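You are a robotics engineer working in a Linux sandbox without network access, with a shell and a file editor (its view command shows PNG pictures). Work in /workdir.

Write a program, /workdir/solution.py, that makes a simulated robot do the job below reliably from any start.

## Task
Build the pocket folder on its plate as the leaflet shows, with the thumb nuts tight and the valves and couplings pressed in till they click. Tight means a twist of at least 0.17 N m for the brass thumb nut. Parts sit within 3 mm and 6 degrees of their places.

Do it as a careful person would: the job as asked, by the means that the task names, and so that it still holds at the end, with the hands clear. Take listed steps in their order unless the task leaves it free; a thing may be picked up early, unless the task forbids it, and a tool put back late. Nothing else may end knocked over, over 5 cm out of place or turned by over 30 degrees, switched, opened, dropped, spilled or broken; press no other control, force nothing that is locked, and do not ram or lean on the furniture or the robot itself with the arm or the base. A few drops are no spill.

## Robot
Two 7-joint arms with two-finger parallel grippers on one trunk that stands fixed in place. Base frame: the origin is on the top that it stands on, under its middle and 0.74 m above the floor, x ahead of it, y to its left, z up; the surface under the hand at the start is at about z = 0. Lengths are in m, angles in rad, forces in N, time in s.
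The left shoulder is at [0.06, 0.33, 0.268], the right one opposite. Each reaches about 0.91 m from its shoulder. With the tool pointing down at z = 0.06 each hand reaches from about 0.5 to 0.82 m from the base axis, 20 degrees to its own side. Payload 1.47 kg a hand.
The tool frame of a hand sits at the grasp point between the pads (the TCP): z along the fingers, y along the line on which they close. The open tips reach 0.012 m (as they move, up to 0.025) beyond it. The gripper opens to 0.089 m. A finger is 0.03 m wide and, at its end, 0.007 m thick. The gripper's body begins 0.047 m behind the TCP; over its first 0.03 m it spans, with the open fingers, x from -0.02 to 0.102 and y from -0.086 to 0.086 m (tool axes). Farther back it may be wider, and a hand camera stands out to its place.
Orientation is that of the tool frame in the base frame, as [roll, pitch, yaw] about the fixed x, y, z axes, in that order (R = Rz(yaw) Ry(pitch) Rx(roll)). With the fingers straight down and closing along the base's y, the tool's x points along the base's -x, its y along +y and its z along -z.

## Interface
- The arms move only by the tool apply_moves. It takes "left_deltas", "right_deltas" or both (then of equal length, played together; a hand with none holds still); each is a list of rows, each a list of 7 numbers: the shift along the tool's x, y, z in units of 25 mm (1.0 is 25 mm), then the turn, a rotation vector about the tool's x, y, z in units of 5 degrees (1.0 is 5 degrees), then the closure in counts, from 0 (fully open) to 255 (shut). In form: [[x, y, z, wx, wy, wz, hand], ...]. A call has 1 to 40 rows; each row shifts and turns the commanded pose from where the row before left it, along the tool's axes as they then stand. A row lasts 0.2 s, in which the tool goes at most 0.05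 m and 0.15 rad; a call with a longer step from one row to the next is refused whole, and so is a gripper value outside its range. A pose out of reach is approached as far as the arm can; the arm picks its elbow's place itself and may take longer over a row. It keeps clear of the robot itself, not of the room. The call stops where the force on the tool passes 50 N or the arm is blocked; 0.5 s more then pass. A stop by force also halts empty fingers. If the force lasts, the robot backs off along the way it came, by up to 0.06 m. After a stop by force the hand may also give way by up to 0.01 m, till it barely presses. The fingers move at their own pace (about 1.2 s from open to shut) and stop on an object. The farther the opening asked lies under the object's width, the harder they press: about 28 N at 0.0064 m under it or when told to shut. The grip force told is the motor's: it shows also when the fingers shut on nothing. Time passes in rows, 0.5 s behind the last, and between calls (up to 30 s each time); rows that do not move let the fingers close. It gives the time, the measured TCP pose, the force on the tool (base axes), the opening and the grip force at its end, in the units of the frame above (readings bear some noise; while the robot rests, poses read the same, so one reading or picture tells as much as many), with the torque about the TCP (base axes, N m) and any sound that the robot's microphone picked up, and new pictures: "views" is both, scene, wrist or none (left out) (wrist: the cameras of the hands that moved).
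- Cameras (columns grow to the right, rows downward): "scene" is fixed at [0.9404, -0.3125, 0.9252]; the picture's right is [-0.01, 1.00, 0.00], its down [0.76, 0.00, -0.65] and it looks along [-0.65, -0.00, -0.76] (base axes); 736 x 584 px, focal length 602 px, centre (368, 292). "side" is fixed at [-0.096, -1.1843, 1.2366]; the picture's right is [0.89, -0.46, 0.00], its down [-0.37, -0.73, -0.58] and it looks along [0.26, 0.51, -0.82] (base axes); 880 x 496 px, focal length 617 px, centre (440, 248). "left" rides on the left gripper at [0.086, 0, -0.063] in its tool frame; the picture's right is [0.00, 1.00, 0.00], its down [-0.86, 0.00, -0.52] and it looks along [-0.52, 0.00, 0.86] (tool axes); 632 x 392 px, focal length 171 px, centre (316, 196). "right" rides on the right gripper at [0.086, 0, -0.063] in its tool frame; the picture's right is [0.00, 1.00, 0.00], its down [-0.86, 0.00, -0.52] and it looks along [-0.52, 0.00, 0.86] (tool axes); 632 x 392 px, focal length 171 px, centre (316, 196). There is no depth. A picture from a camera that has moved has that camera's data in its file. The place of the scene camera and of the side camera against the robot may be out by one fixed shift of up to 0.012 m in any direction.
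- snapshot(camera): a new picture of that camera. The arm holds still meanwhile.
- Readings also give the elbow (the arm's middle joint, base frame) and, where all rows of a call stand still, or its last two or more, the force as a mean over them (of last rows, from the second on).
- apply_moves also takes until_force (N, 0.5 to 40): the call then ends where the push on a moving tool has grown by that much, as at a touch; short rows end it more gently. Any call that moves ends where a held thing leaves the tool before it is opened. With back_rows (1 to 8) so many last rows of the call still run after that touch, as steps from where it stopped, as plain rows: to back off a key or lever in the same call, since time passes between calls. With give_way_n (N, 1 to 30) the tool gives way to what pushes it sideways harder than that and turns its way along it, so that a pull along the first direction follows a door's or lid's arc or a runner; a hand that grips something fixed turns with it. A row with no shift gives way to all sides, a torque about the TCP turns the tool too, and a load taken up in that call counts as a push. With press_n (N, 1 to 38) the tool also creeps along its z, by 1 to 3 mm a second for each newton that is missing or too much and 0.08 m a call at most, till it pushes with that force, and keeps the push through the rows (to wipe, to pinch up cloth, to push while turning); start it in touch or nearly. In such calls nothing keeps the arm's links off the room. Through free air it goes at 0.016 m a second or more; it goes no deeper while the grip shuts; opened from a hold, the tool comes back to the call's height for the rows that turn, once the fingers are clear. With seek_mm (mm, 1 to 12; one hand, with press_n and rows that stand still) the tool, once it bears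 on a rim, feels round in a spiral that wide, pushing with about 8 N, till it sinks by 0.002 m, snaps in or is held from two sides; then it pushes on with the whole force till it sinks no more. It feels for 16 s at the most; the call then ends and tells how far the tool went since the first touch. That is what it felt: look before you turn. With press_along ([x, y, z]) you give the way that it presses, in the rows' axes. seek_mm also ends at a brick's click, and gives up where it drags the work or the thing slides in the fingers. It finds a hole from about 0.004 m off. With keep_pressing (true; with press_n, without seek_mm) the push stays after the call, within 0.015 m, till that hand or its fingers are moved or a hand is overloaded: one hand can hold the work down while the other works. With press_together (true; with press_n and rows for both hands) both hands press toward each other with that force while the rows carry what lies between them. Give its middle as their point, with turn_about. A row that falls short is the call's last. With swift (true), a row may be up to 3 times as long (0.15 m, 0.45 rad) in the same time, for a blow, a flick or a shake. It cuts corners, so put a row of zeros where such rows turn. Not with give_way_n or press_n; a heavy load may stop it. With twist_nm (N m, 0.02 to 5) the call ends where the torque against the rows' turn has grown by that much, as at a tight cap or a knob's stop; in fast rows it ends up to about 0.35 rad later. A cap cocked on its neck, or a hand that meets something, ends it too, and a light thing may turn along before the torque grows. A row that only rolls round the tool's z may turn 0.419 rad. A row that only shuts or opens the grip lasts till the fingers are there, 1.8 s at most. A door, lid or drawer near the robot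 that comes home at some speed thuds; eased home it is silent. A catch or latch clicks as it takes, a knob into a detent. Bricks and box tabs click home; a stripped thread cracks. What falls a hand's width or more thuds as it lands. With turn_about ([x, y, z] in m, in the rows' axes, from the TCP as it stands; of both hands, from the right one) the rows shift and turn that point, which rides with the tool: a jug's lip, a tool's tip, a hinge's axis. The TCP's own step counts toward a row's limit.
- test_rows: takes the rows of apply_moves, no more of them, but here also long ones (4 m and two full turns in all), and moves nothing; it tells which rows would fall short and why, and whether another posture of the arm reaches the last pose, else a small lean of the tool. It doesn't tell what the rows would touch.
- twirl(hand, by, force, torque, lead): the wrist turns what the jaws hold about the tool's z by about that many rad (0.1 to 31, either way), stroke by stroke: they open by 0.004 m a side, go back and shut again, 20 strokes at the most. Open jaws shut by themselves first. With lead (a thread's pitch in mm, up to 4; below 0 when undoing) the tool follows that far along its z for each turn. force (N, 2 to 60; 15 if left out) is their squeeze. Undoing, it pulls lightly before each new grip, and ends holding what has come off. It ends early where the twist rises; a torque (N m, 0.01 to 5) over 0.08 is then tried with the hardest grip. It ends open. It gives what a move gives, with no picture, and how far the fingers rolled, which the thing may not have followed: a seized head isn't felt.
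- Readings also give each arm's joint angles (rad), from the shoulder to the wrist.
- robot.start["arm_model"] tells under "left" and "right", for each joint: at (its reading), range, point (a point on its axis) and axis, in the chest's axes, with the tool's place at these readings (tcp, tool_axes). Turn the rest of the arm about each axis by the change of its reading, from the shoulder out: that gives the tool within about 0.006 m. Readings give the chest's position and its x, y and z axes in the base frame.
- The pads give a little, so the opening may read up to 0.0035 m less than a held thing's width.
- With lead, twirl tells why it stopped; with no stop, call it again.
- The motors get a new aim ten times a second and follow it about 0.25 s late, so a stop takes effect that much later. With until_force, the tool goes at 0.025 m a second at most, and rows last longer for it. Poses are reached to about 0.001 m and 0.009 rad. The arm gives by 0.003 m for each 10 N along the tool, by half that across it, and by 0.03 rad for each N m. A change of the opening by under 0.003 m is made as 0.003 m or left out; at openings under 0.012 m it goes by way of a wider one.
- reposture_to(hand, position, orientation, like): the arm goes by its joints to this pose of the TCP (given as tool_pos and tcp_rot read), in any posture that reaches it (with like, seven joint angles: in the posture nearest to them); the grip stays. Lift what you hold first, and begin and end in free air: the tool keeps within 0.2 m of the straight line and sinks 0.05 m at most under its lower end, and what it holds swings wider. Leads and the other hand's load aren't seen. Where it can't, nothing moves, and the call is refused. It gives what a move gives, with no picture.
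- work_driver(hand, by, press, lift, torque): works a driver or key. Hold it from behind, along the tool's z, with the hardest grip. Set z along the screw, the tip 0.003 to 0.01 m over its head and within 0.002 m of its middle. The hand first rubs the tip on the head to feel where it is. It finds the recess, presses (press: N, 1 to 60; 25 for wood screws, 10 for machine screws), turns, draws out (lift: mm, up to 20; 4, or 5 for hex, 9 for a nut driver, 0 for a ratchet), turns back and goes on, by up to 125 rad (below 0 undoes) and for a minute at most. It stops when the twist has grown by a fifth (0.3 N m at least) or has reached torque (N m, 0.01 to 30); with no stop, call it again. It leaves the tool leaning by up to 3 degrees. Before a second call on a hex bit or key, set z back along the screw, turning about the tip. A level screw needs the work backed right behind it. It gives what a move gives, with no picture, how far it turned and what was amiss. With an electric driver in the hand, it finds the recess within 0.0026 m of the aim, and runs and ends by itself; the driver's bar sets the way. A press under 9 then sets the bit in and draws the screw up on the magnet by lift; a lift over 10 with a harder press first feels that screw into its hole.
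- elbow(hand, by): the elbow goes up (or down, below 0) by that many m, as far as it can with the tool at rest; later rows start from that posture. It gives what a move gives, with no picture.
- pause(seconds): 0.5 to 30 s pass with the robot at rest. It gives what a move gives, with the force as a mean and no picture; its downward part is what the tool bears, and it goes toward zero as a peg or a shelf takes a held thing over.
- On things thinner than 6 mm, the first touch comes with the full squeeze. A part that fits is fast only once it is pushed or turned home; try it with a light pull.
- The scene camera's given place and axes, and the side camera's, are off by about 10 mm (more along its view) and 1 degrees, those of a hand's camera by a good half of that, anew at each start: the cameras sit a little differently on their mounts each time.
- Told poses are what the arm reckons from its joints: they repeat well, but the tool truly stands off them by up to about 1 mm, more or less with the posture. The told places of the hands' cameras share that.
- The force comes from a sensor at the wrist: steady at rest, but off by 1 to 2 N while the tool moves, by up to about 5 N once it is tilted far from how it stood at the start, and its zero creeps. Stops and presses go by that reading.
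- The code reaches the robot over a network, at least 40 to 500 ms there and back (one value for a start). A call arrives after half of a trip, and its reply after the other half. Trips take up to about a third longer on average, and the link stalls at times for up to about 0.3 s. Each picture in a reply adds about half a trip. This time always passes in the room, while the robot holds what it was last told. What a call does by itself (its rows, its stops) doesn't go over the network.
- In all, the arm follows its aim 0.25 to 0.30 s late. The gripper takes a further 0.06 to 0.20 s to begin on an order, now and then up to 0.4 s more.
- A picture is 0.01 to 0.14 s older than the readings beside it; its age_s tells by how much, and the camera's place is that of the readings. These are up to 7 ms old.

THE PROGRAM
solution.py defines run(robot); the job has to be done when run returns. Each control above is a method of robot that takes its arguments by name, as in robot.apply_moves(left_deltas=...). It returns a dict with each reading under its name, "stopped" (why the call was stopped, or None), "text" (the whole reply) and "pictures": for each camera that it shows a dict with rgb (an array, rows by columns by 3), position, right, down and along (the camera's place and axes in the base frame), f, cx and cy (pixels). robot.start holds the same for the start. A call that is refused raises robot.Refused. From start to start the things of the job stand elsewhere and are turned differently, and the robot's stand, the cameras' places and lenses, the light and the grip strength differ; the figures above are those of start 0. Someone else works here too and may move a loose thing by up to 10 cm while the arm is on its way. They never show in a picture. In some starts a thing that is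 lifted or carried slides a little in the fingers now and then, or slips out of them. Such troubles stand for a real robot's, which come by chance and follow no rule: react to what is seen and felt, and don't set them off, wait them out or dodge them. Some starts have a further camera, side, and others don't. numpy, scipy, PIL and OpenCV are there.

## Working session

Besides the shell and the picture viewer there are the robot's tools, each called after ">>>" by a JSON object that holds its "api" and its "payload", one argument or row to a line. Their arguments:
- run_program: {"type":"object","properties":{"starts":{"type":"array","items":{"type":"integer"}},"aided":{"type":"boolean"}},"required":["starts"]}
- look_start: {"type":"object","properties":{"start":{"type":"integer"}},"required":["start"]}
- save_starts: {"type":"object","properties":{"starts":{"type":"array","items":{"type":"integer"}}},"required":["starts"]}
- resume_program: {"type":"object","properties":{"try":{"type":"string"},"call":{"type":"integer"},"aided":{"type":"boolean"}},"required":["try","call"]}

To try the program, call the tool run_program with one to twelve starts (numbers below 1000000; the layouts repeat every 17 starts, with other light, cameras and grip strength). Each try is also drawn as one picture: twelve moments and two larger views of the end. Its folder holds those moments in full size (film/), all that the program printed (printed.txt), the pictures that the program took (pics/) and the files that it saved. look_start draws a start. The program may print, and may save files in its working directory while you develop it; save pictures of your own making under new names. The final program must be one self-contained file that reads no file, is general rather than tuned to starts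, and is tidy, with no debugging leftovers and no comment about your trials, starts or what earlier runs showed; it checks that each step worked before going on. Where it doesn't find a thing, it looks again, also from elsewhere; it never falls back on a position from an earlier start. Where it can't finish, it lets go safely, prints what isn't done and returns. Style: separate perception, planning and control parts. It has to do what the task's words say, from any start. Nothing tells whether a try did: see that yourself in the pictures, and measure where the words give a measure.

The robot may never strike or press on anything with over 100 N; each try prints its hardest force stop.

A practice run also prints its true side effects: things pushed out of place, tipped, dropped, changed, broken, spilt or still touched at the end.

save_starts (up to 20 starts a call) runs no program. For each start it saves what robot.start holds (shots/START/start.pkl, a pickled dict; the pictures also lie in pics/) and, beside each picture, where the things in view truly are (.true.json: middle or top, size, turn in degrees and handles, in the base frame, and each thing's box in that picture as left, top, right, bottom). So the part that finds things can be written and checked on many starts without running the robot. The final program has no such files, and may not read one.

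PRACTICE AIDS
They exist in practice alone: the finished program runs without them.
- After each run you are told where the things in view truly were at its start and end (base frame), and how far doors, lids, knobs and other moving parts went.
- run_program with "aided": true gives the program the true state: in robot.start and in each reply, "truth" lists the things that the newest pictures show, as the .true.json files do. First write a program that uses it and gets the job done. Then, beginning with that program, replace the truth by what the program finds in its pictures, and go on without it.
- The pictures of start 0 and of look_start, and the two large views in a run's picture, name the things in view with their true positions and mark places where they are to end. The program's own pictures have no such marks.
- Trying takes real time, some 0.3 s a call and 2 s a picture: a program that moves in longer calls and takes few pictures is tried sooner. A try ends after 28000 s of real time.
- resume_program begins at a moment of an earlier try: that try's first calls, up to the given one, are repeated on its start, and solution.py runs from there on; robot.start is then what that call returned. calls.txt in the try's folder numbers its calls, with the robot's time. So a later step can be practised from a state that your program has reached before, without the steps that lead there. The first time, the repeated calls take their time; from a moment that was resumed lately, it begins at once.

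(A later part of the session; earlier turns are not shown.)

```bash
cd /workdir; cat src/c2b_strays.py src/c3_scene.py src/d1_robot.py
```

```text
ANYHOW = np.array([10 * MM, 10 * MM, 6 * MM, 12 * DEG, 12 * DEG, 20 * DEG])


def floor_at(plate, point):
    """The height of the plate or the table under a point."""
    return PLATE_TOP * MM * plate.hides(point + Z, point[None] * (1, 1, 0))[0]


def nearby(bodies, kind, spot):
    return [body for body in bodies if body.boxes.distances(spot[None]).min() < 0.06 + kind.shape.radius]


def stray_spots(view, kind, plate, others):
    """Where a view shows something that has a kind's tone or size and is none of the others."""
    grid = TableGrid(2 * MM, 20 * MM)
    colours, known = view.from_above(grid)
    hulls = [carry(body.pose, hull) for body in others for hull in body.shape.hulls[body is plate:]]
    explained = view.covered(hulls, grid.points)
    ground = view.covered([carry(plate.pose, PLATE.hulls[0])], grid.points) | is_bare(colours)
    known &= cv2.blur((ground & known).astype(np.float32), (75, 75)) \
        > 0.3 * cv2.blur(known.astype(np.float32), (75, 75))
    spots = [patches(colours, known, grid, tone, explained) for tone in kind.tones]
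    if kind is MANIFOLD:
        spots.append(outline_spots(view, kind, grid.points[::2, ::2][(known > explained)[::2, ::2]]))
    return np.vstack([each[(view.pixel_size(each) < 2.2 * MM) & (view.slant(each) < 56 * DEG)][:10]
                      for each in spots])


def outline_spots(view, kind, points, count=4):
    """The points round which the edges of a long box show best; its colour tells nothing."""
    points = points[(view.pixel_size(points) < 2.2 * MM) & (view.slant(points) < 56 * DEG)].astype(float)
    poses = [planar(0, 0, yaw, -0.015) @ turn(X, 90 * DEG) @ shift((0, 15 * MM, -11 * MM))
             for yaw in np.arange(0, 180, 6) * DEG]
    scores = np.full(len(points), -1.0)
    cells = np.round(points[:, :2] / 0.12) @ (1, 100)
    for cell in np.unique(cells):
        middle = points[cells == cell].mean(0)
        scores[cells == cell] = search(view, kind.shape, shift(middle) @ poses,
                                       points[cells == cell] - middle, 2).max(0)
    spots = []
    while len(spots) < count and scores.max(initial=0) > 0.27:
        spots.append(points[scores.argmax()])
        scores[length(points - spots[-1]) < kind.shape.radius] = -1
    return np.reshape(spots, (-1, 3))


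def strays(view, kind, plate, others):
    """Rough guesses, the best first, at things of a kind that may lie anyhow and anywhere."""
    found = []
    for spot, down in itertools.product(stray_spots(view, kind, plate, others), kind.likely_faces):
        near = nearby(others, kind, spot)
        for pose in guesses(view, kind, spot, down, floor_at(plate, spot), 0.45 * kind.shape.radius)[:2]:
            pose = fit([view], kind.shape, pose, ANYHOW)
            outline = Outline(view, kind.shape, pose, near)
            evidence = (outline.evidence() + outline.weakest_half()) / 2
            if evidence > 0.7 * kind.chance and outline.share > 0.3:
                found.append(Thing(kind, pose, evidence))
    kept = []
    for thing in sorted(found, key=lambda thing: -thing.evidence):
        if all(length(thing.middle - other.middle) > 0.6 * kind.shape.radius for other in kept):
            kept.append(thing)
    return kept


def borne_out(views, kind, pose, others):
    """A thing at a pose, with the evidence and the support that the views give it together."""
    outlines = [Outline(view, kind.shape, pose, others) for view in views]
    weights = np.array([outline.weights.sum() + 1e-6 for outline in outlines])
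    evidence = np.average([outline.evidence() for outline in outlines], weights=weights)
    return Thing(kind, pose, evidence, min(view.pixel_size(place_of(pose)) for view in views),
                 weights.sum() * (evidence - 0.7 * kind.chance))


def is_sunk(shape, pose, plate, depth):
    """Whether a shape would reach so deep into the table or the plate."""
    corners = carry(pose, shape.corners) + depth * Z
    slab = Boxes(plate.pose[None] @ PLATE.boxes.poses[:1], PLATE.boxes.halves[:1] - (depth, depth, 0))
    return corners[:, 2].min() < 0 or slab.distances(corners).min() == 0


def meeting_point(eyes, points):
    """The point nearest to the lines from the eyes through the points, or else near the points."""
    across = [np.eye(3) - 0.99 * np.outer(ray, ray) for ray in unit(np.subtract(points, eyes))]
    return np.linalg.solve(sum(across), sum(a @ point for a, point in zip(across, points)))


def free_guesses(views, kind, spot):
    """Poses of a thing near a spot that is turned in any way, the likeliest first."""
    centred = shift(-kind.shape.middle)
    turnings = np.array([turn(Z, yaw) @ turn_onto(down, -Z) for down in kind.slants()
                         for yaw in yaws_of(kind, down, 10 * DEG)])
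    scores, places = 0, []
    for view in views:
        shifts, level = search_steps(view, kind, spot, 8 * MM + 0.25 * kind.shape.radius)
        found = search(view, kind.shape, shift(spot) @ turnings @ centred, shifts, level)
        scores = scores + found.max(1)
        places.append(spot + shifts[found.argmax(1)])
    while scores.max() > 0:
        best = scores.argmax()
        yield shift(meeting_point([view.eye for view in views], [each[best] for each in places])) \
            @ turnings[best] @ centred
        scores[(turnings * turnings[best]).sum((1, 2)) > 2 + 2 * np.cos(16 * DEG)] = -np.inf


def settled(thing, plate):
    """A thing's pose if it lay flat on its lowest face, and on the plate or the table."""
    face = max(thing.kind.faces, key=lambda face: face @ thing.down)
    pose = shift(thing.middle) @ turn_onto(thing.pose[:3, :3] @ face, -Z) @ shift(-thing.middle) @ thing.pose
    return raised(pose, floor_at(plate, thing.middle) - Body(thing.shape, pose).floor)


def unspun(kind, pose):
    """The same pose of a round thing, spun about its axis till its x points down."""
    return pose @ turn(Z, heading(-pose[2, :2])) if kind.is_round else pose


def examine(views, kind, spot, plate, others):
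    """The thing of a kind that views from several sides bear out best near a spot, or None."""
    def refined(pose, freedom=ANYHOW, reaches=(4, 2.5, 1.5), near=nearby(others, kind, spot)):
        return borne_out(views, kind, unspun(kind, fit(views, kind.shape, pose, freedom, reaches=reaches,
                                                       others=near)), near)

    def best(things):
        return sorted((thing for thing in things if not is_sunk(kind.shape, thing.pose, plate, 4 * MM)),
                      key=lambda thing: -thing.support)

    poses = (pose for pose in free_guesses(views, kind, spot) if not is_sunk(kind.shape, pose, plate, 8 * MM))
    rough = best(refined(pose, reaches=(6, 3), near=()) for pose in itertools.islice(poses, 24))
    poses = [thing.pose for thing in rough[:5]]
    centre = shift(kind.anchor * Z if kind in PLUGS else kind.shape.middle)
    poses += [pose @ centre @ turn(axis, np.pi) @ inverse(centre) for pose in poses[:1] for axis in (X, Y, Z)]
    for thing in best(map(refined, poses))[:1]:
        flat = settled(thing, plate)
        flat = refined(flat, lying_play(kind, flat))
        return flat if flat.support > 0.9 * thing.support else thing
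    return None


class Scene:
    """What is known of the table: the fixtures, the loose parts and the fitted ones."""

    SURE = 6
    HALF_TABLE = (0.42, 0.68)

    def __init__(self, feet):
        self.feet = [Body(FOOT, planar(x, y, 0)) for x, y, _ in feet]
        self.feet.append(Body(MAST_FOOT, np.eye(4)))
        self.plate = self.leaflet = None
        self.loose, self.fitted, self.suspects = [], [], []
        self.ground = [place_of(foot.pose)[:2] for foot in self.feet]
        self.grid = TableGrid(0.04, 0.007)
        self.unseen = np.ones(self.grid.points.shape[:2], bool)

    @property
    def fixtures(self):
        return self.feet + [body for body in (self.plate, self.leaflet) if body] + self.fitted

    def bodies(self, but=None):
        return [body for body in self.fixtures + self.loose if body is not but]

    def obstacles(self, but=None):
        room = [Body(SURROUNDINGS, self.plate.pose)] if self.plate else []
        return Boxes.joined([body.boxes for body in self.bodies(but) + self.suspects + room])

    def wanted(self, kind):
        return kind.count - sum(thing.kind is kind for thing in self.fitted)

    def at_hand(self, kind):
        """The loose things of a kind that are best borne out, no more than there can be."""
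        things = [thing for thing in self.loose if thing.kind is kind]
        return sorted(things, key=lambda thing: -thing.support)[:self.wanted(kind)]

    def is_sure(self, thing):
        """Whether a thing is borne out well; a plug must have been seen from close by."""
        if thing.kind in PLUGS:
            return thing.inspected and thing.support > 5 * self.SURE
        return thing.support > self.SURE

    def sure(self, kind):
        return [thing for thing in self.at_hand(kind) if self.is_sure(thing)]

    def certain(self):
        return [thing for kind in KINDS for thing in self.at_hand(kind) if thing.support > self.SURE]

    def forget(self, thing):
        self.loose = [other for other in self.loose if other is not thing]

    def adopt(self, thing):
        """Takes in a thing that is known for certain, in place of what seemed to lie there."""
        core = lambda body: carry(body.pose, body.kind.core)
        self.loose = [other for other in self.loose if thing.boxes.distances(core(other)).min() > 0
                      and other.boxes.distances(core(thing)).min() > 0] + [thing]
        thing.inspected, thing.support = True, max(thing.support, 10 * self.SURE)

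    def observe(self, view, around=None, reach=0.16):
        """Brings the loose things up to date with a view, or with its part round a point."""
        low, high = (TableGrid.LOW, TableGrid.HIGH) if around is None \
            else (around[:2] - reach, around[:2] + reach)
        amiss = [thing for thing in self.loose if not thing.lies_as_usual]
        found = detect(view, self.fixtures + amiss, low, high)
        for old in list(self.loose):
            if old in amiss or not ((old.middle[:2] > low).all() and (old.middle[:2] < high).all()):
                continue
            new = next((new for new in found if new.kind is old.kind
                        and length(new.middle - old.middle) < 15 * MM), None)
            if new:
                found.remove(new)
                self._merge(old, new)
            else:
                self._check(view, old)
        for new in found:
            rivals = [old for old in self.loose
                      if covers(view.eye, old, new) or covers(view.eye, new, old)]
            if all(new.support > old.support for old in rivals):
                self.loose = [old for old in self.loose if old not in rivals] + [new]
        self.ground += [thing.middle[:2] for thing in self.loose if thing.support > 3 * self.SURE]
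        if around is None:
            self._note_seen(view)

    def confirm(self, view, thing):
        """Measures a thing anew in a close view; tells whether it shows where it should."""
        self.observe(view, thing.middle)
        if thing not in self.loose:
            return False
        evidence, pose = best_fit(view, thing.shape, [thing.pose], others=self.bodies(but=thing),
                                  freedom=lying_play(thing.kind, thing.pose))
        if evidence < thing.kind.chance * (1 if thing.lies_as_usual else 0.75):
            self.forget(thing)
            return False
        thing.pose, thing.pixel = pose, min(thing.pixel, view.pixel_size(thing.middle))
        return True

    @staticmethod
    def _merge(old, new):
        moved = length(new.middle - old.middle) > 3 * new.pixel + 2 * MM
        sharper = new.pixel < 1.2 * old.pixel and new.inspected >= old.inspected
        if sharper or (moved and new.support > 2 * Scene.SURE):
            old.pose, old.evidence, old.pixel = new.pose, new.evidence, new.pixel
            old.inspected = new.inspected or (old.inspected and not moved)
        old.support += new.support

    def _check(self, view, old):
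        """Looks whether a thing is still there, and forgets it if it plainly isn't."""
        others = self.bodies(but=old)
        outline = Outline(view, old.shape, old.pose, others)
        pixel = view.pixel_size(old.middle)
        if outline.share < 0.7 or pixel > max(1.6 * MM, old.pixel) \
                or view.slant(old.middle) > 52 * DEG:
            return
        new = recognise(view, old.kind, [old.pose], old.kind.tones, others)
        if new:
            self._merge(old, new)
        elif outline.evidence() < 0.4 * old.kind.chance and pixel < max(1.2 * old.pixel, 1.25 * MM) \
                or pixel < 0.6 * old.pixel:
            self.loose.remove(old)
        else:
            old.support = old.support / 2 - 2
            if old.support < 0:
                self.loose.remove(old)

    def forget_seen(self):
        self.unseen[:] = True

    def _note_seen(self, view):
        points = self.grid.points.reshape(-1, 3).astype(float)
        seen = view.shows(points) & (view.pixel_size(points) < 1.8 * MM) \
            & (view.slant(points) < 52 * DEG)
        for body in self.feet + [self.leaflet]:
            seen &= ~body.hides(view.eye, points)
        self.unseen &= ~seen.reshape(self.unseen.shape)

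    def next_spot(self, centre, radius, side_sign):
        """Where most of the table round a centre is still unseen, or None."""
        points = self.grid.points
        away = length(points[..., :2] - centre[:2])
        behind = carry(inverse(self.leaflet.pose), points)
        on_table = (np.abs(carry(inverse(self.plate.pose), points))[..., :2] < self.HALF_TABLE).all(-1)
        likely = on_table * np.exp(-(away / radius) ** 2) \
            * ((behind[..., 0] < 0) | (np.abs(behind[..., 1]) > 0.22))
        gain = ndimage.gaussian_filter(likely * self.unseen, 2.5, mode="constant") * self.unseen
        if gain.max() < 0.02:
            return None
        gain[points[..., 1] * side_sign < -0.1] *= 0.3
        spot = points.reshape(-1, 3)[gain.argmax()].astype(float)
        self.unseen &= length(points - spot) > 0.09
        return spot

    def free_spots(self, but=None):
        """Places on the table with the free room round each."""
        points = self.grid.points.reshape(-1, 3).astype(float)
        ground = np.vstack(self.ground + [carry(self.plate.pose, PLATE.corners)[:, :2]])
        points = points[Delaunay(ground).find_simplex(points[:, :2]) >= 0]
        return points * (1, 1, 0), self.obstacles(but).distances(points).min(0)


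# =============================================================================
# Planning
# =============================================================================

JOINT_LOW = np.array([-3.054, -2.025, -3.054, -0.052, -3.054, -0.85, -3.054])
JOINT_HIGH = np.array([3.054, 2.059, 3.054, 3.07, 3.054, 3.107, 3.054])
UPPER_ARM = np.array([0.0525, 0, 0.293])
FOREARM = np.array([-0.0775, 0, 0.3425])
WRIST_TO_TCP = np.array([-0.076, 0, 0.247])
FLANGE = turn(Z, np.pi)

# Balls (x, y, z, radius in mm) that cover the right arm's links, from the foot to the wrist.
LINK_BALLS = [
    [(0, 0, z, 47) for z in (-250, -220, -190, -160, -130)],
    [(0, 0, -110, 47), (0, -20, -60, 47), (0, -20, 0, 47)],
    [(0, 30, 0, 47), (0, 65, 30, 45), (0, 70, 90, 45), (0, 45, 120, 45), (0, 0, 120, 47),
     (0, 0, 170, 45)],
    [(-52, 0, -80, 44), (-40, 10, -40, 44), (0, 25, 0, 44)],
    [(0, -20, 0, 43), (0, -65, 0, 40), (-40, -65, 40, 40), (-77, -60, 80, 40), (-77, 0, 90, 42),
     (-77, 0, 150, 40)],
    [(0, 0, -170, 40), (0, -20, -120, 37), (0, -55, -70, 30), (0, -62, 0, 36)],
    [(0, 20, 0, 40), (-40, 0, 0, 42), (-76, 0, 0, 40), (-76, 0, 50, 40)],
]
BALL_LINK = np.concatenate([[link] * len(balls) for link, balls in enumerate(LINK_BALLS)])
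BALL_PAIRS = np.nonzero(BALL_LINK[:, None] >= BALL_LINK + 3 + (BALL_LINK[:, None] < 5))
MAST_BALLS = MM * np.array(
    [(0, 0, z, 25) for z in range(20, 130, 20)]
    + [(-8 - 152 * s, 0, 120 + 630 * s, 24) for s in np.linspace(0, 1, 24)] + [(-120, 0, 820, 80)])


def turns(axis, angles):
    """A stack of poses, each turned about the y or z axis."""
    a, b = (0, 1) if axis is Z else (2, 0)
    poses = np.zeros(np.shape(angles) + (4, 4)) + np.eye(4)
    poses[..., a, a] = poses[..., b, b] = np.cos(angles)
    poses[..., b, a] = np.sin(angles)
    poses[..., a, b] = -poses[..., b, a]
    return poses


class Linkage:
    """Forward and inverse kinematics of one arm.  Joints count as on the right arm."""

    def __init__(self, side, start):
        mirror = -1 if side == "left" else 1
        self.signs = np.array([mirror, 1, mirror, 1, mirror, 1, mirror])
        self.shoulder = np.add(start["chest position"], start["arm_model"][side]["point"][1])
        balls = np.concatenate(LINK_BALLS) * MM
        self.centres, self.radii = balls[:, :3] * (1, mirror, 1), balls[:, 3]

    def frames(self, joints):
        """The poses of the foot, the six links and the tool, for rows of joint angles."""
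        q = np.atleast_2d(joints).T
        steps = [turns(Z, q[0]), turns(Y, q[1]), turns(Z, q[2]) @ shift(UPPER_ARM),
                 turns(Y, q[3]), shift(FOREARM) @ turns(Z, q[4]), turns(Y, q[5]),
                 shift(WRIST_TO_TCP) @ turns(Z, q[6]) @ FLANGE]
        poses = [np.tile(shift(self.shoulder), (q.shape[1], 1, 1))]
        for step in steps:
            poses.append(poses[-1] @ step)
        return np.stack(poses, 1)

    def tool(self, joints):
        return self.frames(joints)[:, -1]

    def balls(self, frames):
        links = frames[:, BALL_LINK]
        return np.einsum("nbij,bj->nbi", links[..., :3, :3], self.centres) + links[..., :3, 3]

    def alike(self, a, b):
        """Whether two postures put the elbow and all beyond it in about the same place."""
        balls = self.balls(self.frames([a, b]))[:, BALL_LINK > 3]
        return length(balls[0] - balls[1]).max() < 0.05 and np.abs(a - b)[3:].max() < 0.4

    def solve(self, pose, rolls=np.linspace(-2.85, 2.85, 58), spare=0.1):
        """All postures that reach the pose with the last joint at one of the given angles."""
        sixth = pose @ FLANGE @ turns(Z, -rolls) @ shift(-WRIST_TO_TCP)
        span = np.einsum("nji,nj->ni", sixth[:, :3, :3], sixth[:, :3, 3] - self.shoulder)
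        upper, fore = length(UPPER_ARM), length(FOREARM)
        straight = np.arccos(UPPER_ARM @ FOREARM / (upper * fore))
        found = []
        with np.errstate(invalid="ignore"):
            q4 = straight + np.arccos((length(span) ** 2 - upper ** 2 - fore ** 2)
                                      / (2 * upper * fore))
            local = turns(Y, -q4)[:, :3, :3] @ UPPER_ARM + FOREARM
            spread = np.arccos(local[:, 2] / np.hypot(span[:, 0], span[:, 2]))
            for branch in (spread, -spread):
                q6 = wrap(np.arctan2(-span[:, 0], span[:, 2]) + branch)
                fifth = np.einsum("nij,nj->ni", turns(Y, q6)[:, :3, :3], span)
                q5 = wrap(np.arctan2(0, local[:, 0]) - np.arctan2(fifth[:, 1], fifth[:, 0]))
                third = sixth @ turns(Y, -q6) @ turns(Z, -q5) @ turns(Y, -q4)
                for sign in (1, -1):
                    found.append(np.c_[np.arctan2(sign * third[:, 1, 2], sign * third[:, 0, 2]),
                                       sign * np.arccos(third[:, 2, 2]),
                                       np.arctan2(sign * third[:, 2, 1], -sign * third[:, 2, 0]),
                                       q4, q5, q6, rolls])
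            found = np.vstack(found)
            within = ((found > JOINT_LOW + spare) & (found < JOINT_HIGH - spare)).all(1)
            return found[within & (found[:, 3] > straight + 0.35)]

    def follow(self, joints, poses):
        """The postures in which the arm goes on through nearby poses, or None."""
        postures = []
        for pose in poses:
            found = self.solve(pose, joints[6] + np.linspace(-0.5, 0.5, 21), spare=0.05)
            found = found[np.abs(found - joints).max(1) < 0.8]
            if not len(found):
                return None
            joints = found[length(found - joints).argmin()]
            postures.append(joints)
        return np.array(postures)
```

```bash
cd /workdir; cat src/d2_paths.py; sed -n 1,240p src/d3_transfers.py
```

```text
class Workspace:
    """Tells how much room an arm has among the things, the robot itself and the room."""

    LIMIT = 0.03
    SELF_MARGIN = 0.012
    LINK_MARGIN = 0.02
    SHY_IN_TRAVEL, SHY_AT_WORK = 0.02, 0.007
    BEHIND = -0.55

    def __init__(self, arm, other_balls, obstacles, floor, opening, load=None):
        self.arm, self.obstacles, self.floor = arm, obstacles, floor
        self.other_balls, self.load = other_balls, load
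        self.tool = Boxes.joined([gripper(opening).boxes] + ([load] if load else []))

    def tool_room(self, poses):
        """The gap between the gripper with its load and the things or the floor set for it."""
        boxes = self.tool.at(poses)
        gaps = np.minimum(boxes.gaps(self.obstacles, self.LIMIT), boxes.floors() - self.floor)
        return gaps.reshape(-1, len(self.tool.poses)).min(1)

    def arm_room(self, joints, shy=SHY_IN_TRAVEL):
        """What is left of the margins round the links; the other arm gets so much more of one."""
        balls = np.vstack([MAST_BALLS, self.other_balls + (0, 0, 0, shy)])
        frames = self.arm.frames(joints)
        centres, radii = self.arm.balls(frames), self.arm.radii
        a, b = BALL_PAIRS
        own = (length(centres[:, a] - centres[:, b]) - radii[a] - radii[b]).min(1)
        outer, outer_radii = centres[:, BALL_LINK > 1], radii[BALL_LINK > 1]
        others = (length(outer[:, :, None] - balls[:, :3]) - balls[:, 3]).min(2)
        near = np.concatenate([centres[:, BALL_LINK < 5],
                               np.zeros((len(frames), 1, 1)) + balls[:, :3]], 1)
        local = (near - frames[:, -1, None, :3, 3]) @ frames[:, -1, :3, :3]
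        tool = self.tool.distances(local.reshape(-1, 3)).min(0).reshape(len(frames), -1)
        tool -= np.r_[radii[BALL_LINK < 5], balls[:, 3]]
        things = np.minimum(outer[..., 0] - self.BEHIND, outer[..., 2])
        tall = self.obstacles[self.obstacles.halves.max(1) > 0.02]
        things = np.minimum(things, tall.distances(outer.reshape(-1, 3))
                            .min(0, initial=1).reshape(things.shape))
        robot = np.min([own, (others - outer_radii).min(1), tool.min(1)], 0)
        return np.minimum(robot - self.SELF_MARGIN,
                          (things - outer_radii).min(1) - self.LINK_MARGIN)

    def postures(self, pose, near, shy=SHY_IN_TRAVEL):
        """Yields free postures at a pose as (cost, joints), the best first and no two alike."""
        joints = self.arm.solve(pose)
        costs = strain(joints) + 0.2 * joint_distance(joints, near)
        rooms = np.full(len(joints), np.nan)
        while costs.min(initial=np.inf) < np.inf:
            best = costs.argmin()
            if np.isnan(rooms[best]):
                batch = np.argsort(np.where(np.isnan(rooms), costs, np.inf))[:24]
                batch = batch[np.isnan(rooms[batch]) & (costs[batch] < np.inf)]
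                rooms[batch] = self.arm_room(joints[batch], shy)
                costs[batch] += np.where(rooms[batch] > 0, cramp(rooms[batch]), np.inf)
            else:
                yield costs[best], joints[best]
                costs[joint_distance(joints, joints[best]) < 0.35] = np.inf


def joint_distance(a, b):
    return length((a - b) * (1, 1, 0.8, 0.8, 0.6, 0.6, 0.3))


def cramp(room):
    return 50 * np.maximum(0.025 - room, 0)


def strain(joints):
    """How awkward postures are: near the joints' ends, with a low elbow or a twisted or flipped wrist."""
    spare = np.minimum(joints - JOINT_LOW, JOINT_HIGH - joints)
    return (3 * np.maximum(0.45 - spare, 0).sum(-1) + 0.25 * np.abs(joints[..., 4])
            + 0.1 * np.abs(joints[..., 2]) + np.maximum(np.abs(joints[..., [2, 4]]) - 1.6, 0).sum(-1)
            + 2 * np.maximum(np.abs(joints[..., 1]) - 0.9, 0)
            + 2 * np.maximum(0.35 - np.abs(np.sin(joints[..., 5])), 0)
            + 1.5 * (joints[..., 5] < 0) + 6 * np.maximum(joints[..., 3] - 2.85, 0))


class PathPlanner:
    """Finds ways through joint space that keep clear of everything."""

    TOOL_MARGIN = 0.015

    def __init__(self, space, start, goal):
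        self.space, self.start, self.goal = space, start, goal
        ends = np.array([start, goal])
        self.arm_margin = min(0.01, space.arm_room(ends).min() - 0.002)
        self.tool_margin = min(self.TOOL_MARGIN,
                               space.tool_room(space.arm.tool(ends)).min() - 0.002)

    def _clear(self, joints):
        """Which postures keep the margins, with the hand low and not pointing up."""
        tools = self.space.arm.tool(joints)
        clear = (tools[:, 2, 2] < 0.4) & (tools[:, 2, 3] < 0.7)
        for check in (lambda: self.space.tool_room(tools[clear]) >= self.tool_margin,
                      lambda: self.space.arm_room(joints[clear]) >= self.arm_margin):
            if clear.any():
                clear[clear] = check()
        return clear

    def _free(self, a, b):
        line = np.linspace(a, b, int(joint_distance(a, b) / 0.04) + 2)
        return self._clear(line[::6]).all() and self._clear(line).all()

    def _waypoints(self, seed, count=120):
        """Postures near the straight way, and easy ones all round with the hand pointing down."""
        random = np.random.default_rng(seed)
        between = self.start + random.uniform(-0.1, 1.1, (2 * count, 1)) * (self.goal - self.start)
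        near, easy = between[:count], between[count:]
        near += random.normal(size=near.shape) * random.uniform(0.05, 0.5, (count, 1))
        easy[:, :5] = np.c_[easy[:, 0], np.zeros((count, 4))] \
            + random.uniform((-1, -1.2, -0.4, 1.3, -0.4), (1, 0.5, 0.4, 2.8, 0.4), (count, 5))
        easy[:, 5] = np.pi - easy[:, 1] - easy[:, 3] + random.uniform(-0.7, 0.4, count)
        points = np.clip(between, JOINT_LOW + 0.15, JOINT_HIGH - 0.15)
        return points[self._clear(points)]

    def plan(self, patience, variant=0):
        """The postures to go through, ending with the goal, or None.  Variants take detours."""
        if not variant and self._free(self.start, self.goal):
            return self._in_pieces([self.start, self.goal])
        points = np.vstack([self.start, self.goal, self._waypoints(variant)])
        places = self.space.arm.tool(points)[:, :3, 3]
        costs = joint_distance(points[:, None], points) + 2 * length(places[:, None] - places) + 0.3
        costs[0, 1] = costs[1, 0] = 0
        free = set()
        for _ in range(patience):
            onward = dijkstra(costs, indices=1, return_predecessors=True)[1]
            path = [0]
            while path[-1] > -1 and path[-1] != 1:
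                path.append(onward[path[-1]])
            if path[-1] != 1:
                return None
            for a, b in reversed(list(zip(path, path[1:]))):
                if (a, b) not in free and not self._free(points[a], points[b]):
                    costs[a, b] = costs[b, a] = 0
                    break
                free.add((a, b))
            else:
                return self._in_pieces(points[path])
        return None

    def _in_pieces(self, path):
        """Cuts a path into pieces in which the tool goes nearly straight and doesn't sink."""
        pieces = []
        for a, b in zip(path, path[1:]):
            places = self.space.arm.tool(np.linspace(a, b, 12))[:, :3, 3]
            along = unit(places[-1] - places[0])
            aside = length(np.cross(places - places[0], along)).max()
            overshoot = length(places - (places[0] + places[-1]) / 2).max() \
                - length(places[-1] - places[0]) / 2
            sink = min(places[0, 2], places[-1, 2]) - places[:, 2].min()
            if max(aside, overshoot) > 0.13 or sink > 0.03:
                pieces += self._in_pieces([a, (a + b) / 2, b])
            else:
                pieces.append(b)
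        return pieces


def arm_balls(arm, joints):
    """An arm with its gripper as rows of centre and radius."""
    frames = arm.frames(joints)
    hand = np.array([(0, 0, -0.14, 0.06), (0, 0, -0.07, 0.09), (0, 0, -0.01, 0.065),
                     (0.08, 0, -0.1, 0.06)])
    return np.r_[np.c_[arm.balls(frames)[0], arm.radii],
                 np.c_[carry(frames[0, -1], hand[:, :3]), hand[:, 3]]]


SIDES = {"left": 1, "right": -1}
OTHER = {"left": "right", "right": "left"}
ALL_YAWS = np.arange(0, 360, 30) * DEG
TILTS = np.array([0, 15, -15, 30, -30, 45, -38, 58]) * DEG
PARTS_HEIGHT, STRAY_HEIGHT, TRAVEL_HEIGHT, LEAFLET_HEIGHT = 0.035, 0.053, 0.085, 0.29
HOVER, RELEASE, DROP = 0.045, 7 * MM, 4 * MM
MOST_LEAN, MOST_ROLL = 65 * DEG, 27 * DEG
NUT_WIDTH, NUT_GRIP = 23.5 * MM, 4 * MM

# A grip gives the tool's pose in the thing's frame.  An approach leads to the tool's pose at
# a thing or a seat, from a hover that lies one step back.  A station adds the hand, its posture
# over the hover at the height at which it travels, and its posture at the approach's end.
Grip = namedtuple("Grip", "cost tool width")
Approach = namedtuple("Approach", "cost pose back opening")
Station = namedtuple("Station", "cost approach side joints low")
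Transfer = namedtuple("Transfer", "cost thing grip station goals")
Shove = namedtuple("Shove", "cost thing station way")


def by_cost(options):
    return sorted(options, key=lambda option: option[0])


def distance_between(a, b):
    """How far two poses lie apart; a turn counts as the way that it takes 50 mm from its axis."""
    six = untwist(inverse(a) @ b)
    return length(six[:3]) + 0.05 * length(six[3:])


def pad_point(tilt, sunk, tip):
    """The middle of the level line across a pad that runs so far above its lowest corner."""
    rise = abs(np.sin(tilt))
    along = min(sunk / max(rise, 1e-9), 2 * PAD_HALF)
    back = (sunk + max(sunk - 2 * PAD_HALF * rise, 0)) / np.cos(tilt) / 2
    return np.array([np.sign(tilt) * (along / 2 - PAD_HALF), 0, tip - back])


def level_axes(across, down):
    """The tool's axes when it closes along a direction and points down as well as it can."""
    ahead = unit(np.cross(across, down))
    return frame(np.column_stack([ahead, across, np.cross(ahead, across)]))


def cuts(shape, opening, tools):
    """Whether the gripper would cut a shape at one of these poses in the shape's frame."""
    return gripper(opening).boxes.at(tools).distances(np.vstack([shape.points, shape.corners])).min() == 0


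@functools.lru_cache(maxsize=None)
def usual_grips(kind):
    """The ways to take a thing that lies as usual."""
    grips = []
    for site, sign, tilt in itertools.product(kind.sites, (1, -1), TILTS):
        point, width = np.multiply(site.point, MM), site.width * MM
        level = shift(point) @ level_axes(sign * np.array(site.axis), kind.down)
        sunk = min(site.depth * MM + PAD_HALF * abs(np.sin(tilt)), site.deepest * MM,
                   carry(kind.resting(kind.down), point)[2] - 1.5 * MM)
        for share in (0, 0.5, -0.5, 1, -1) if site.reach > 5 else (0,):
            tool = level @ shift(share * site.reach * MM * X) @ turn(Y, tilt) \
                @ shift(-pad_point(tilt, sunk, tip_reach(width)))
            if not cuts(kind.shape, width + 2 * MM, tool):
                grips.append(Grip(site.cost + 2 * abs(tilt) + 0.6 * abs(share), tool, width))
    return grips


def holds(patch, centre, tip):
    """Places for the TCP at which the pads cover part of a patch, and how poorly they hold there.

    All points are in the tool's axes.  A wide contact near the thing's centre holds best.
    """
    (x0, _, z0), (x1, _, z1) = patch.min(0), patch.max(0)
    places = np.array([(x, patch[0, 1], z - tip) for x in np.arange(x0 - 12 * MM, x1 + 12 * MM, 2 * MM)
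                       for z in np.arange(z0 + 3 * MM, min(z1 + 10 * MM, z0 + 45 * MM), 1.5 * MM)])
    x, _, z = np.moveaxis(patch - places[:, None], 2, 0)
    covered = (np.abs(x) < PAD_HALF - 2 * MM) & (z < tip - 2 * MM) & (z > tip - 0.025)
    places, covered = places[covered.sum(1) > 1], covered[covered.sum(1) > 1]
    shares = covered / covered.sum(1, keepdims=True)
    middles = shares @ patch
    spreads = np.sqrt((shares * length(patch - middles[:, None]) ** 2).sum(1))
    return places, (6 * MM + 0.3 * length(middles - centre)) / (spreads + MM)


def free_grips(thing, floor, down):
    """The ways to take a thing however it lies on a floor, so as to set it on the table with a direction down."""
    lying, rests = raised(thing.pose, -floor), [raised(rest, DROP) for rest in thing.kind.rests(down)]
    for handle, sign, tilt in itertools.product(thing.kind.handles, (1, -1), np.arange(-6, 9) * 7.5 * DEG):
        axes = level_axes(sign * np.array(handle.axis), thing.down) @ turn(Y, tilt)
        fitting = [rest for rest in rests if is_workable(rest @ axes)]
        if abs(thing.down @ handle.axis) > (0.2 if thing.kind.is_round else 0.72) or not fitting:
            continue
        width = handle.width * MM
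        patch = np.unique(list(itertools.product(*np.linspace(handle.low, handle.high, 13).T)), axis=0) * MM
        places, costs = holds(carry(inverse(axes), patch), carry(inverse(axes), thing.kind.centre),
                              tip_reach(width))

        def is_clear(pose):
            lowest = gripper(width).boxes.at(pose @ axes).floors().min()
            return lowest + places @ (pose @ axes)[2, :3] > 1.5 * MM

        costs[~(is_clear(lying) & np.any([is_clear(rest) for rest in fitting], 0))] = np.inf
        for _ in range(8):
            if costs.min(initial=np.inf) < 6:
                best = costs.argmin()
                tool = axes @ shift(places[best])
                blocked = cuts(thing.shape, width + 2 * MM, tool)
                if not blocked:
                    yield Grip(costs[best] + abs(tilt), tool, width)
                costs[length(places - places[best]) < (3 if blocked else 7) * MM] = np.inf


def is_workable(tool):
    """Whether the tool points down enough, with its fingers side by side."""
    return -tool[2, 2] > np.cos(MOST_LEAN) and abs(tool[2, 1]) < np.sin(MOST_ROLL)


def way_stations(thing):
    """The directions that may be down next as a thing is turned to lie as usual, the best first.

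    With each goes whether it is only worth taking if the last step can follow from there.
    A thing that is let go leaning drops the rest of the way.
    """
    kind = thing.kind
    axis = unit(untwist(turn_onto(kind.down, thing.down))[3:])
    leaning = [(carry(turn(axis, angle * DEG), kind.down), False) for angle in (25, 45, 60)]
    stations = [(kind.down, False)]
    if thing.lean > 60 * DEG:
        stations += leaning[:1] + [(end, True) for end in kind.ends]
    if thing.lean > 100 * DEG:
        stations += leaning[1:]
    return stations + [(thing.down, False)] * int(thing.lean > 30 * DEG)


def elbow_room(pose, back, opening, obstacles):
    """What is left of the gripper's margins, 4 mm at most, on its way from a hover to a pose."""
    boxes = gripper(opening).boxes
    margins = np.where(np.arange(len(boxes.poses)) < FINGER_BOXES, 0.7 * MM, 4 * MM)
    if (boxes.at(pose).floors() < margins).any():
        return -np.inf
    room = 4 * MM
    for shares in ([0], [0.15, 0.35, 0.65, 1]):
        if room > -MM:
            gaps = boxes.at([shift(share * back) @ pose for share in shares]).gaps(obstacles, 8 * MM)
            room = min(room, (gaps.reshape(len(shares), -1) - margins).min())
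    return room


def tightness(room):
    return 0.25 * (4 - room / MM)


def approach_to_take(thing, grip, obstacles):
    """The way in for the open fingers, along them or from straight above, or None."""
    pose = thing.pose @ grip.tool
    backs = [-0.06 * pose[:3, 2]] * bool(pose[2, 2] > -0.98) + [HOVER * Z]
    for spare, back in itertools.product((12 * MM, 7 * MM, 5 * MM), backs):
        room = min(elbow_room(pose, back, grip.width + spare, obstacles), spare / 2 - 2 * MM)
        steps = np.array([shift(share * back) for share in (0.15, 0.3, 0.6, 1)])
        if room > 0 and not cuts(thing.shape, grip.width + spare, inverse(thing.pose) @ steps @ pose):
            apart = obstacles.gaps(thing.boxes, MM) > (-np.inf if back[:2].any() else 0)
            if thing.boxes.at(steps).gaps(obstacles[apart], MM).min() > 0:
                return Approach(tightness(room), pose, back, grip.width + spare)
    return None


def approaches_to_push(thing, way, floor, obstacles):
    """The ways down behind a thing from which the shut fingertips can push it along."""
    ahead, tips = unit(way), (floor + 2 * MM, carry(thing.pose, thing.kind.centre)[2] - MM)
    for turning, aside, tip in itertools.product((90, -90, 0, 180), (0, 6 * MM, -6 * MM), tips):
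        place = carry(thing.pose, thing.kind.centre) * (1, 1, 0) + aside * np.cross(Z, ahead)
        pose = raised(shift(place), tip + tip_reach(0)) @ pointing(heading(way) + turning * DEG)
        while cuts(thing.shape, 0, inverse(thing.pose) @ pose):
            pose = shift(-2 * MM * ahead) @ pose
        pose = shift(-2 * MM * ahead) @ pose
        room = min(elbow_room(shift(share * way) @ pose, HOVER * Z, 0, obstacles) for share in (0, 0.5, 1))
        if room > 0:
            yield Approach(tightness(room) + 100 * (abs(aside) + tip - tips[0]) + (turning % 180 == 0),
                           pose, HOVER * Z, 0.0)


def approaches_to_leave(kind, grip, goals, obstacles, least=0.0):
    """The ways down to those of the goals at which the fingers can open."""
    found = []
    for pose in filter(is_workable, np.array(goals) @ grip.tool):
        back = max(HOVER, kind.entry + 0.012) * Z
        room = elbow_room(pose, back, grip.width + RELEASE, obstacles)
        if room > least:
            found.append(Approach(np.pi - lean_of(pose) + tightness(room), pose, back, grip.width + RELEASE))
    return by_cost(found)[:26]


def spins(kind, seat):
    """The poses that do for a seat."""
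    count = 24 if kind in PLUGS else 12 if kind.is_round else 1
    return [seat @ turn(Z, 2 * np.pi * k / count) for k in range(count)]


class Planner:
    """Chooses hands, grips and postures.  The hand that doesn't work is taken to be parked."""

    AWKWARD = 8.5

    def __init__(self, scene, arms, parked):
        self.scene, self.arms, self.parked = scene, arms, parked
        self.failures, self.floor = [], LEAFLET_HEIGHT
        self._stations = {}

    def choose_parking(self):
        """Has each arm wait turned outward, as far back as its surroundings need."""
        for side, arm in self.arms.items():
            space = self.space(side, FULL_OPENING, self.scene.obstacles())
            for yaw in SIDES[side] * np.array([90, 115, 140]) * DEG:
                pose = planar(*arm.shoulder[:2], yaw) @ shift((0.37, 0, 0.38)) @ pointing(0)
                if space.tool_room(pose)[0] >= space.LIMIT:
                    break
            postures = arm.solve(pose)
            self.parked[side] = postures[strain(postures).argmin()]

    def space(self, side, opening, obstacles, load=None, other_joints=None):
        other = OTHER[side]
        joints = self.parked[other] if other_joints is None else other_joints
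        return Workspace(self.arms[side], arm_balls(self.arms[other], joints), obstacles, self.floor,
                         opening, load)

    def nearer_side(self, point):
        return min(SIDES, key=lambda side: length(point[:2] - self.arms[side].shoulder[:2]))

    def lookouts(self, side, opening, mount, spot, distance, near, yaws, tilts, overhead):
        """Postures in which the hand's camera faces a spot or is right over it, the best first."""
        space = self.space(side, opening, self.scene.obstacles())
        found = []
        for (rank, tilt), yaw in itertools.product(enumerate(tilts), yaws):
            camera = pointing(yaw, tilt) @ mount
            eye = spot + distance * (Z if overhead else -camera[:3, 2])
            pose = shift(eye - place_of(camera)) @ pointing(yaw, tilt)
            if len(found) < 12 and space.tool_room(pose)[0] > 0.02:
                found += [(cost + 0.6 * min(rank, 1) + self._doubt(side, joints), joints)
                          for cost, joints in itertools.islice(space.postures(pose, near), 1)]
        return [joints for _, joints in by_cost(found)]
```

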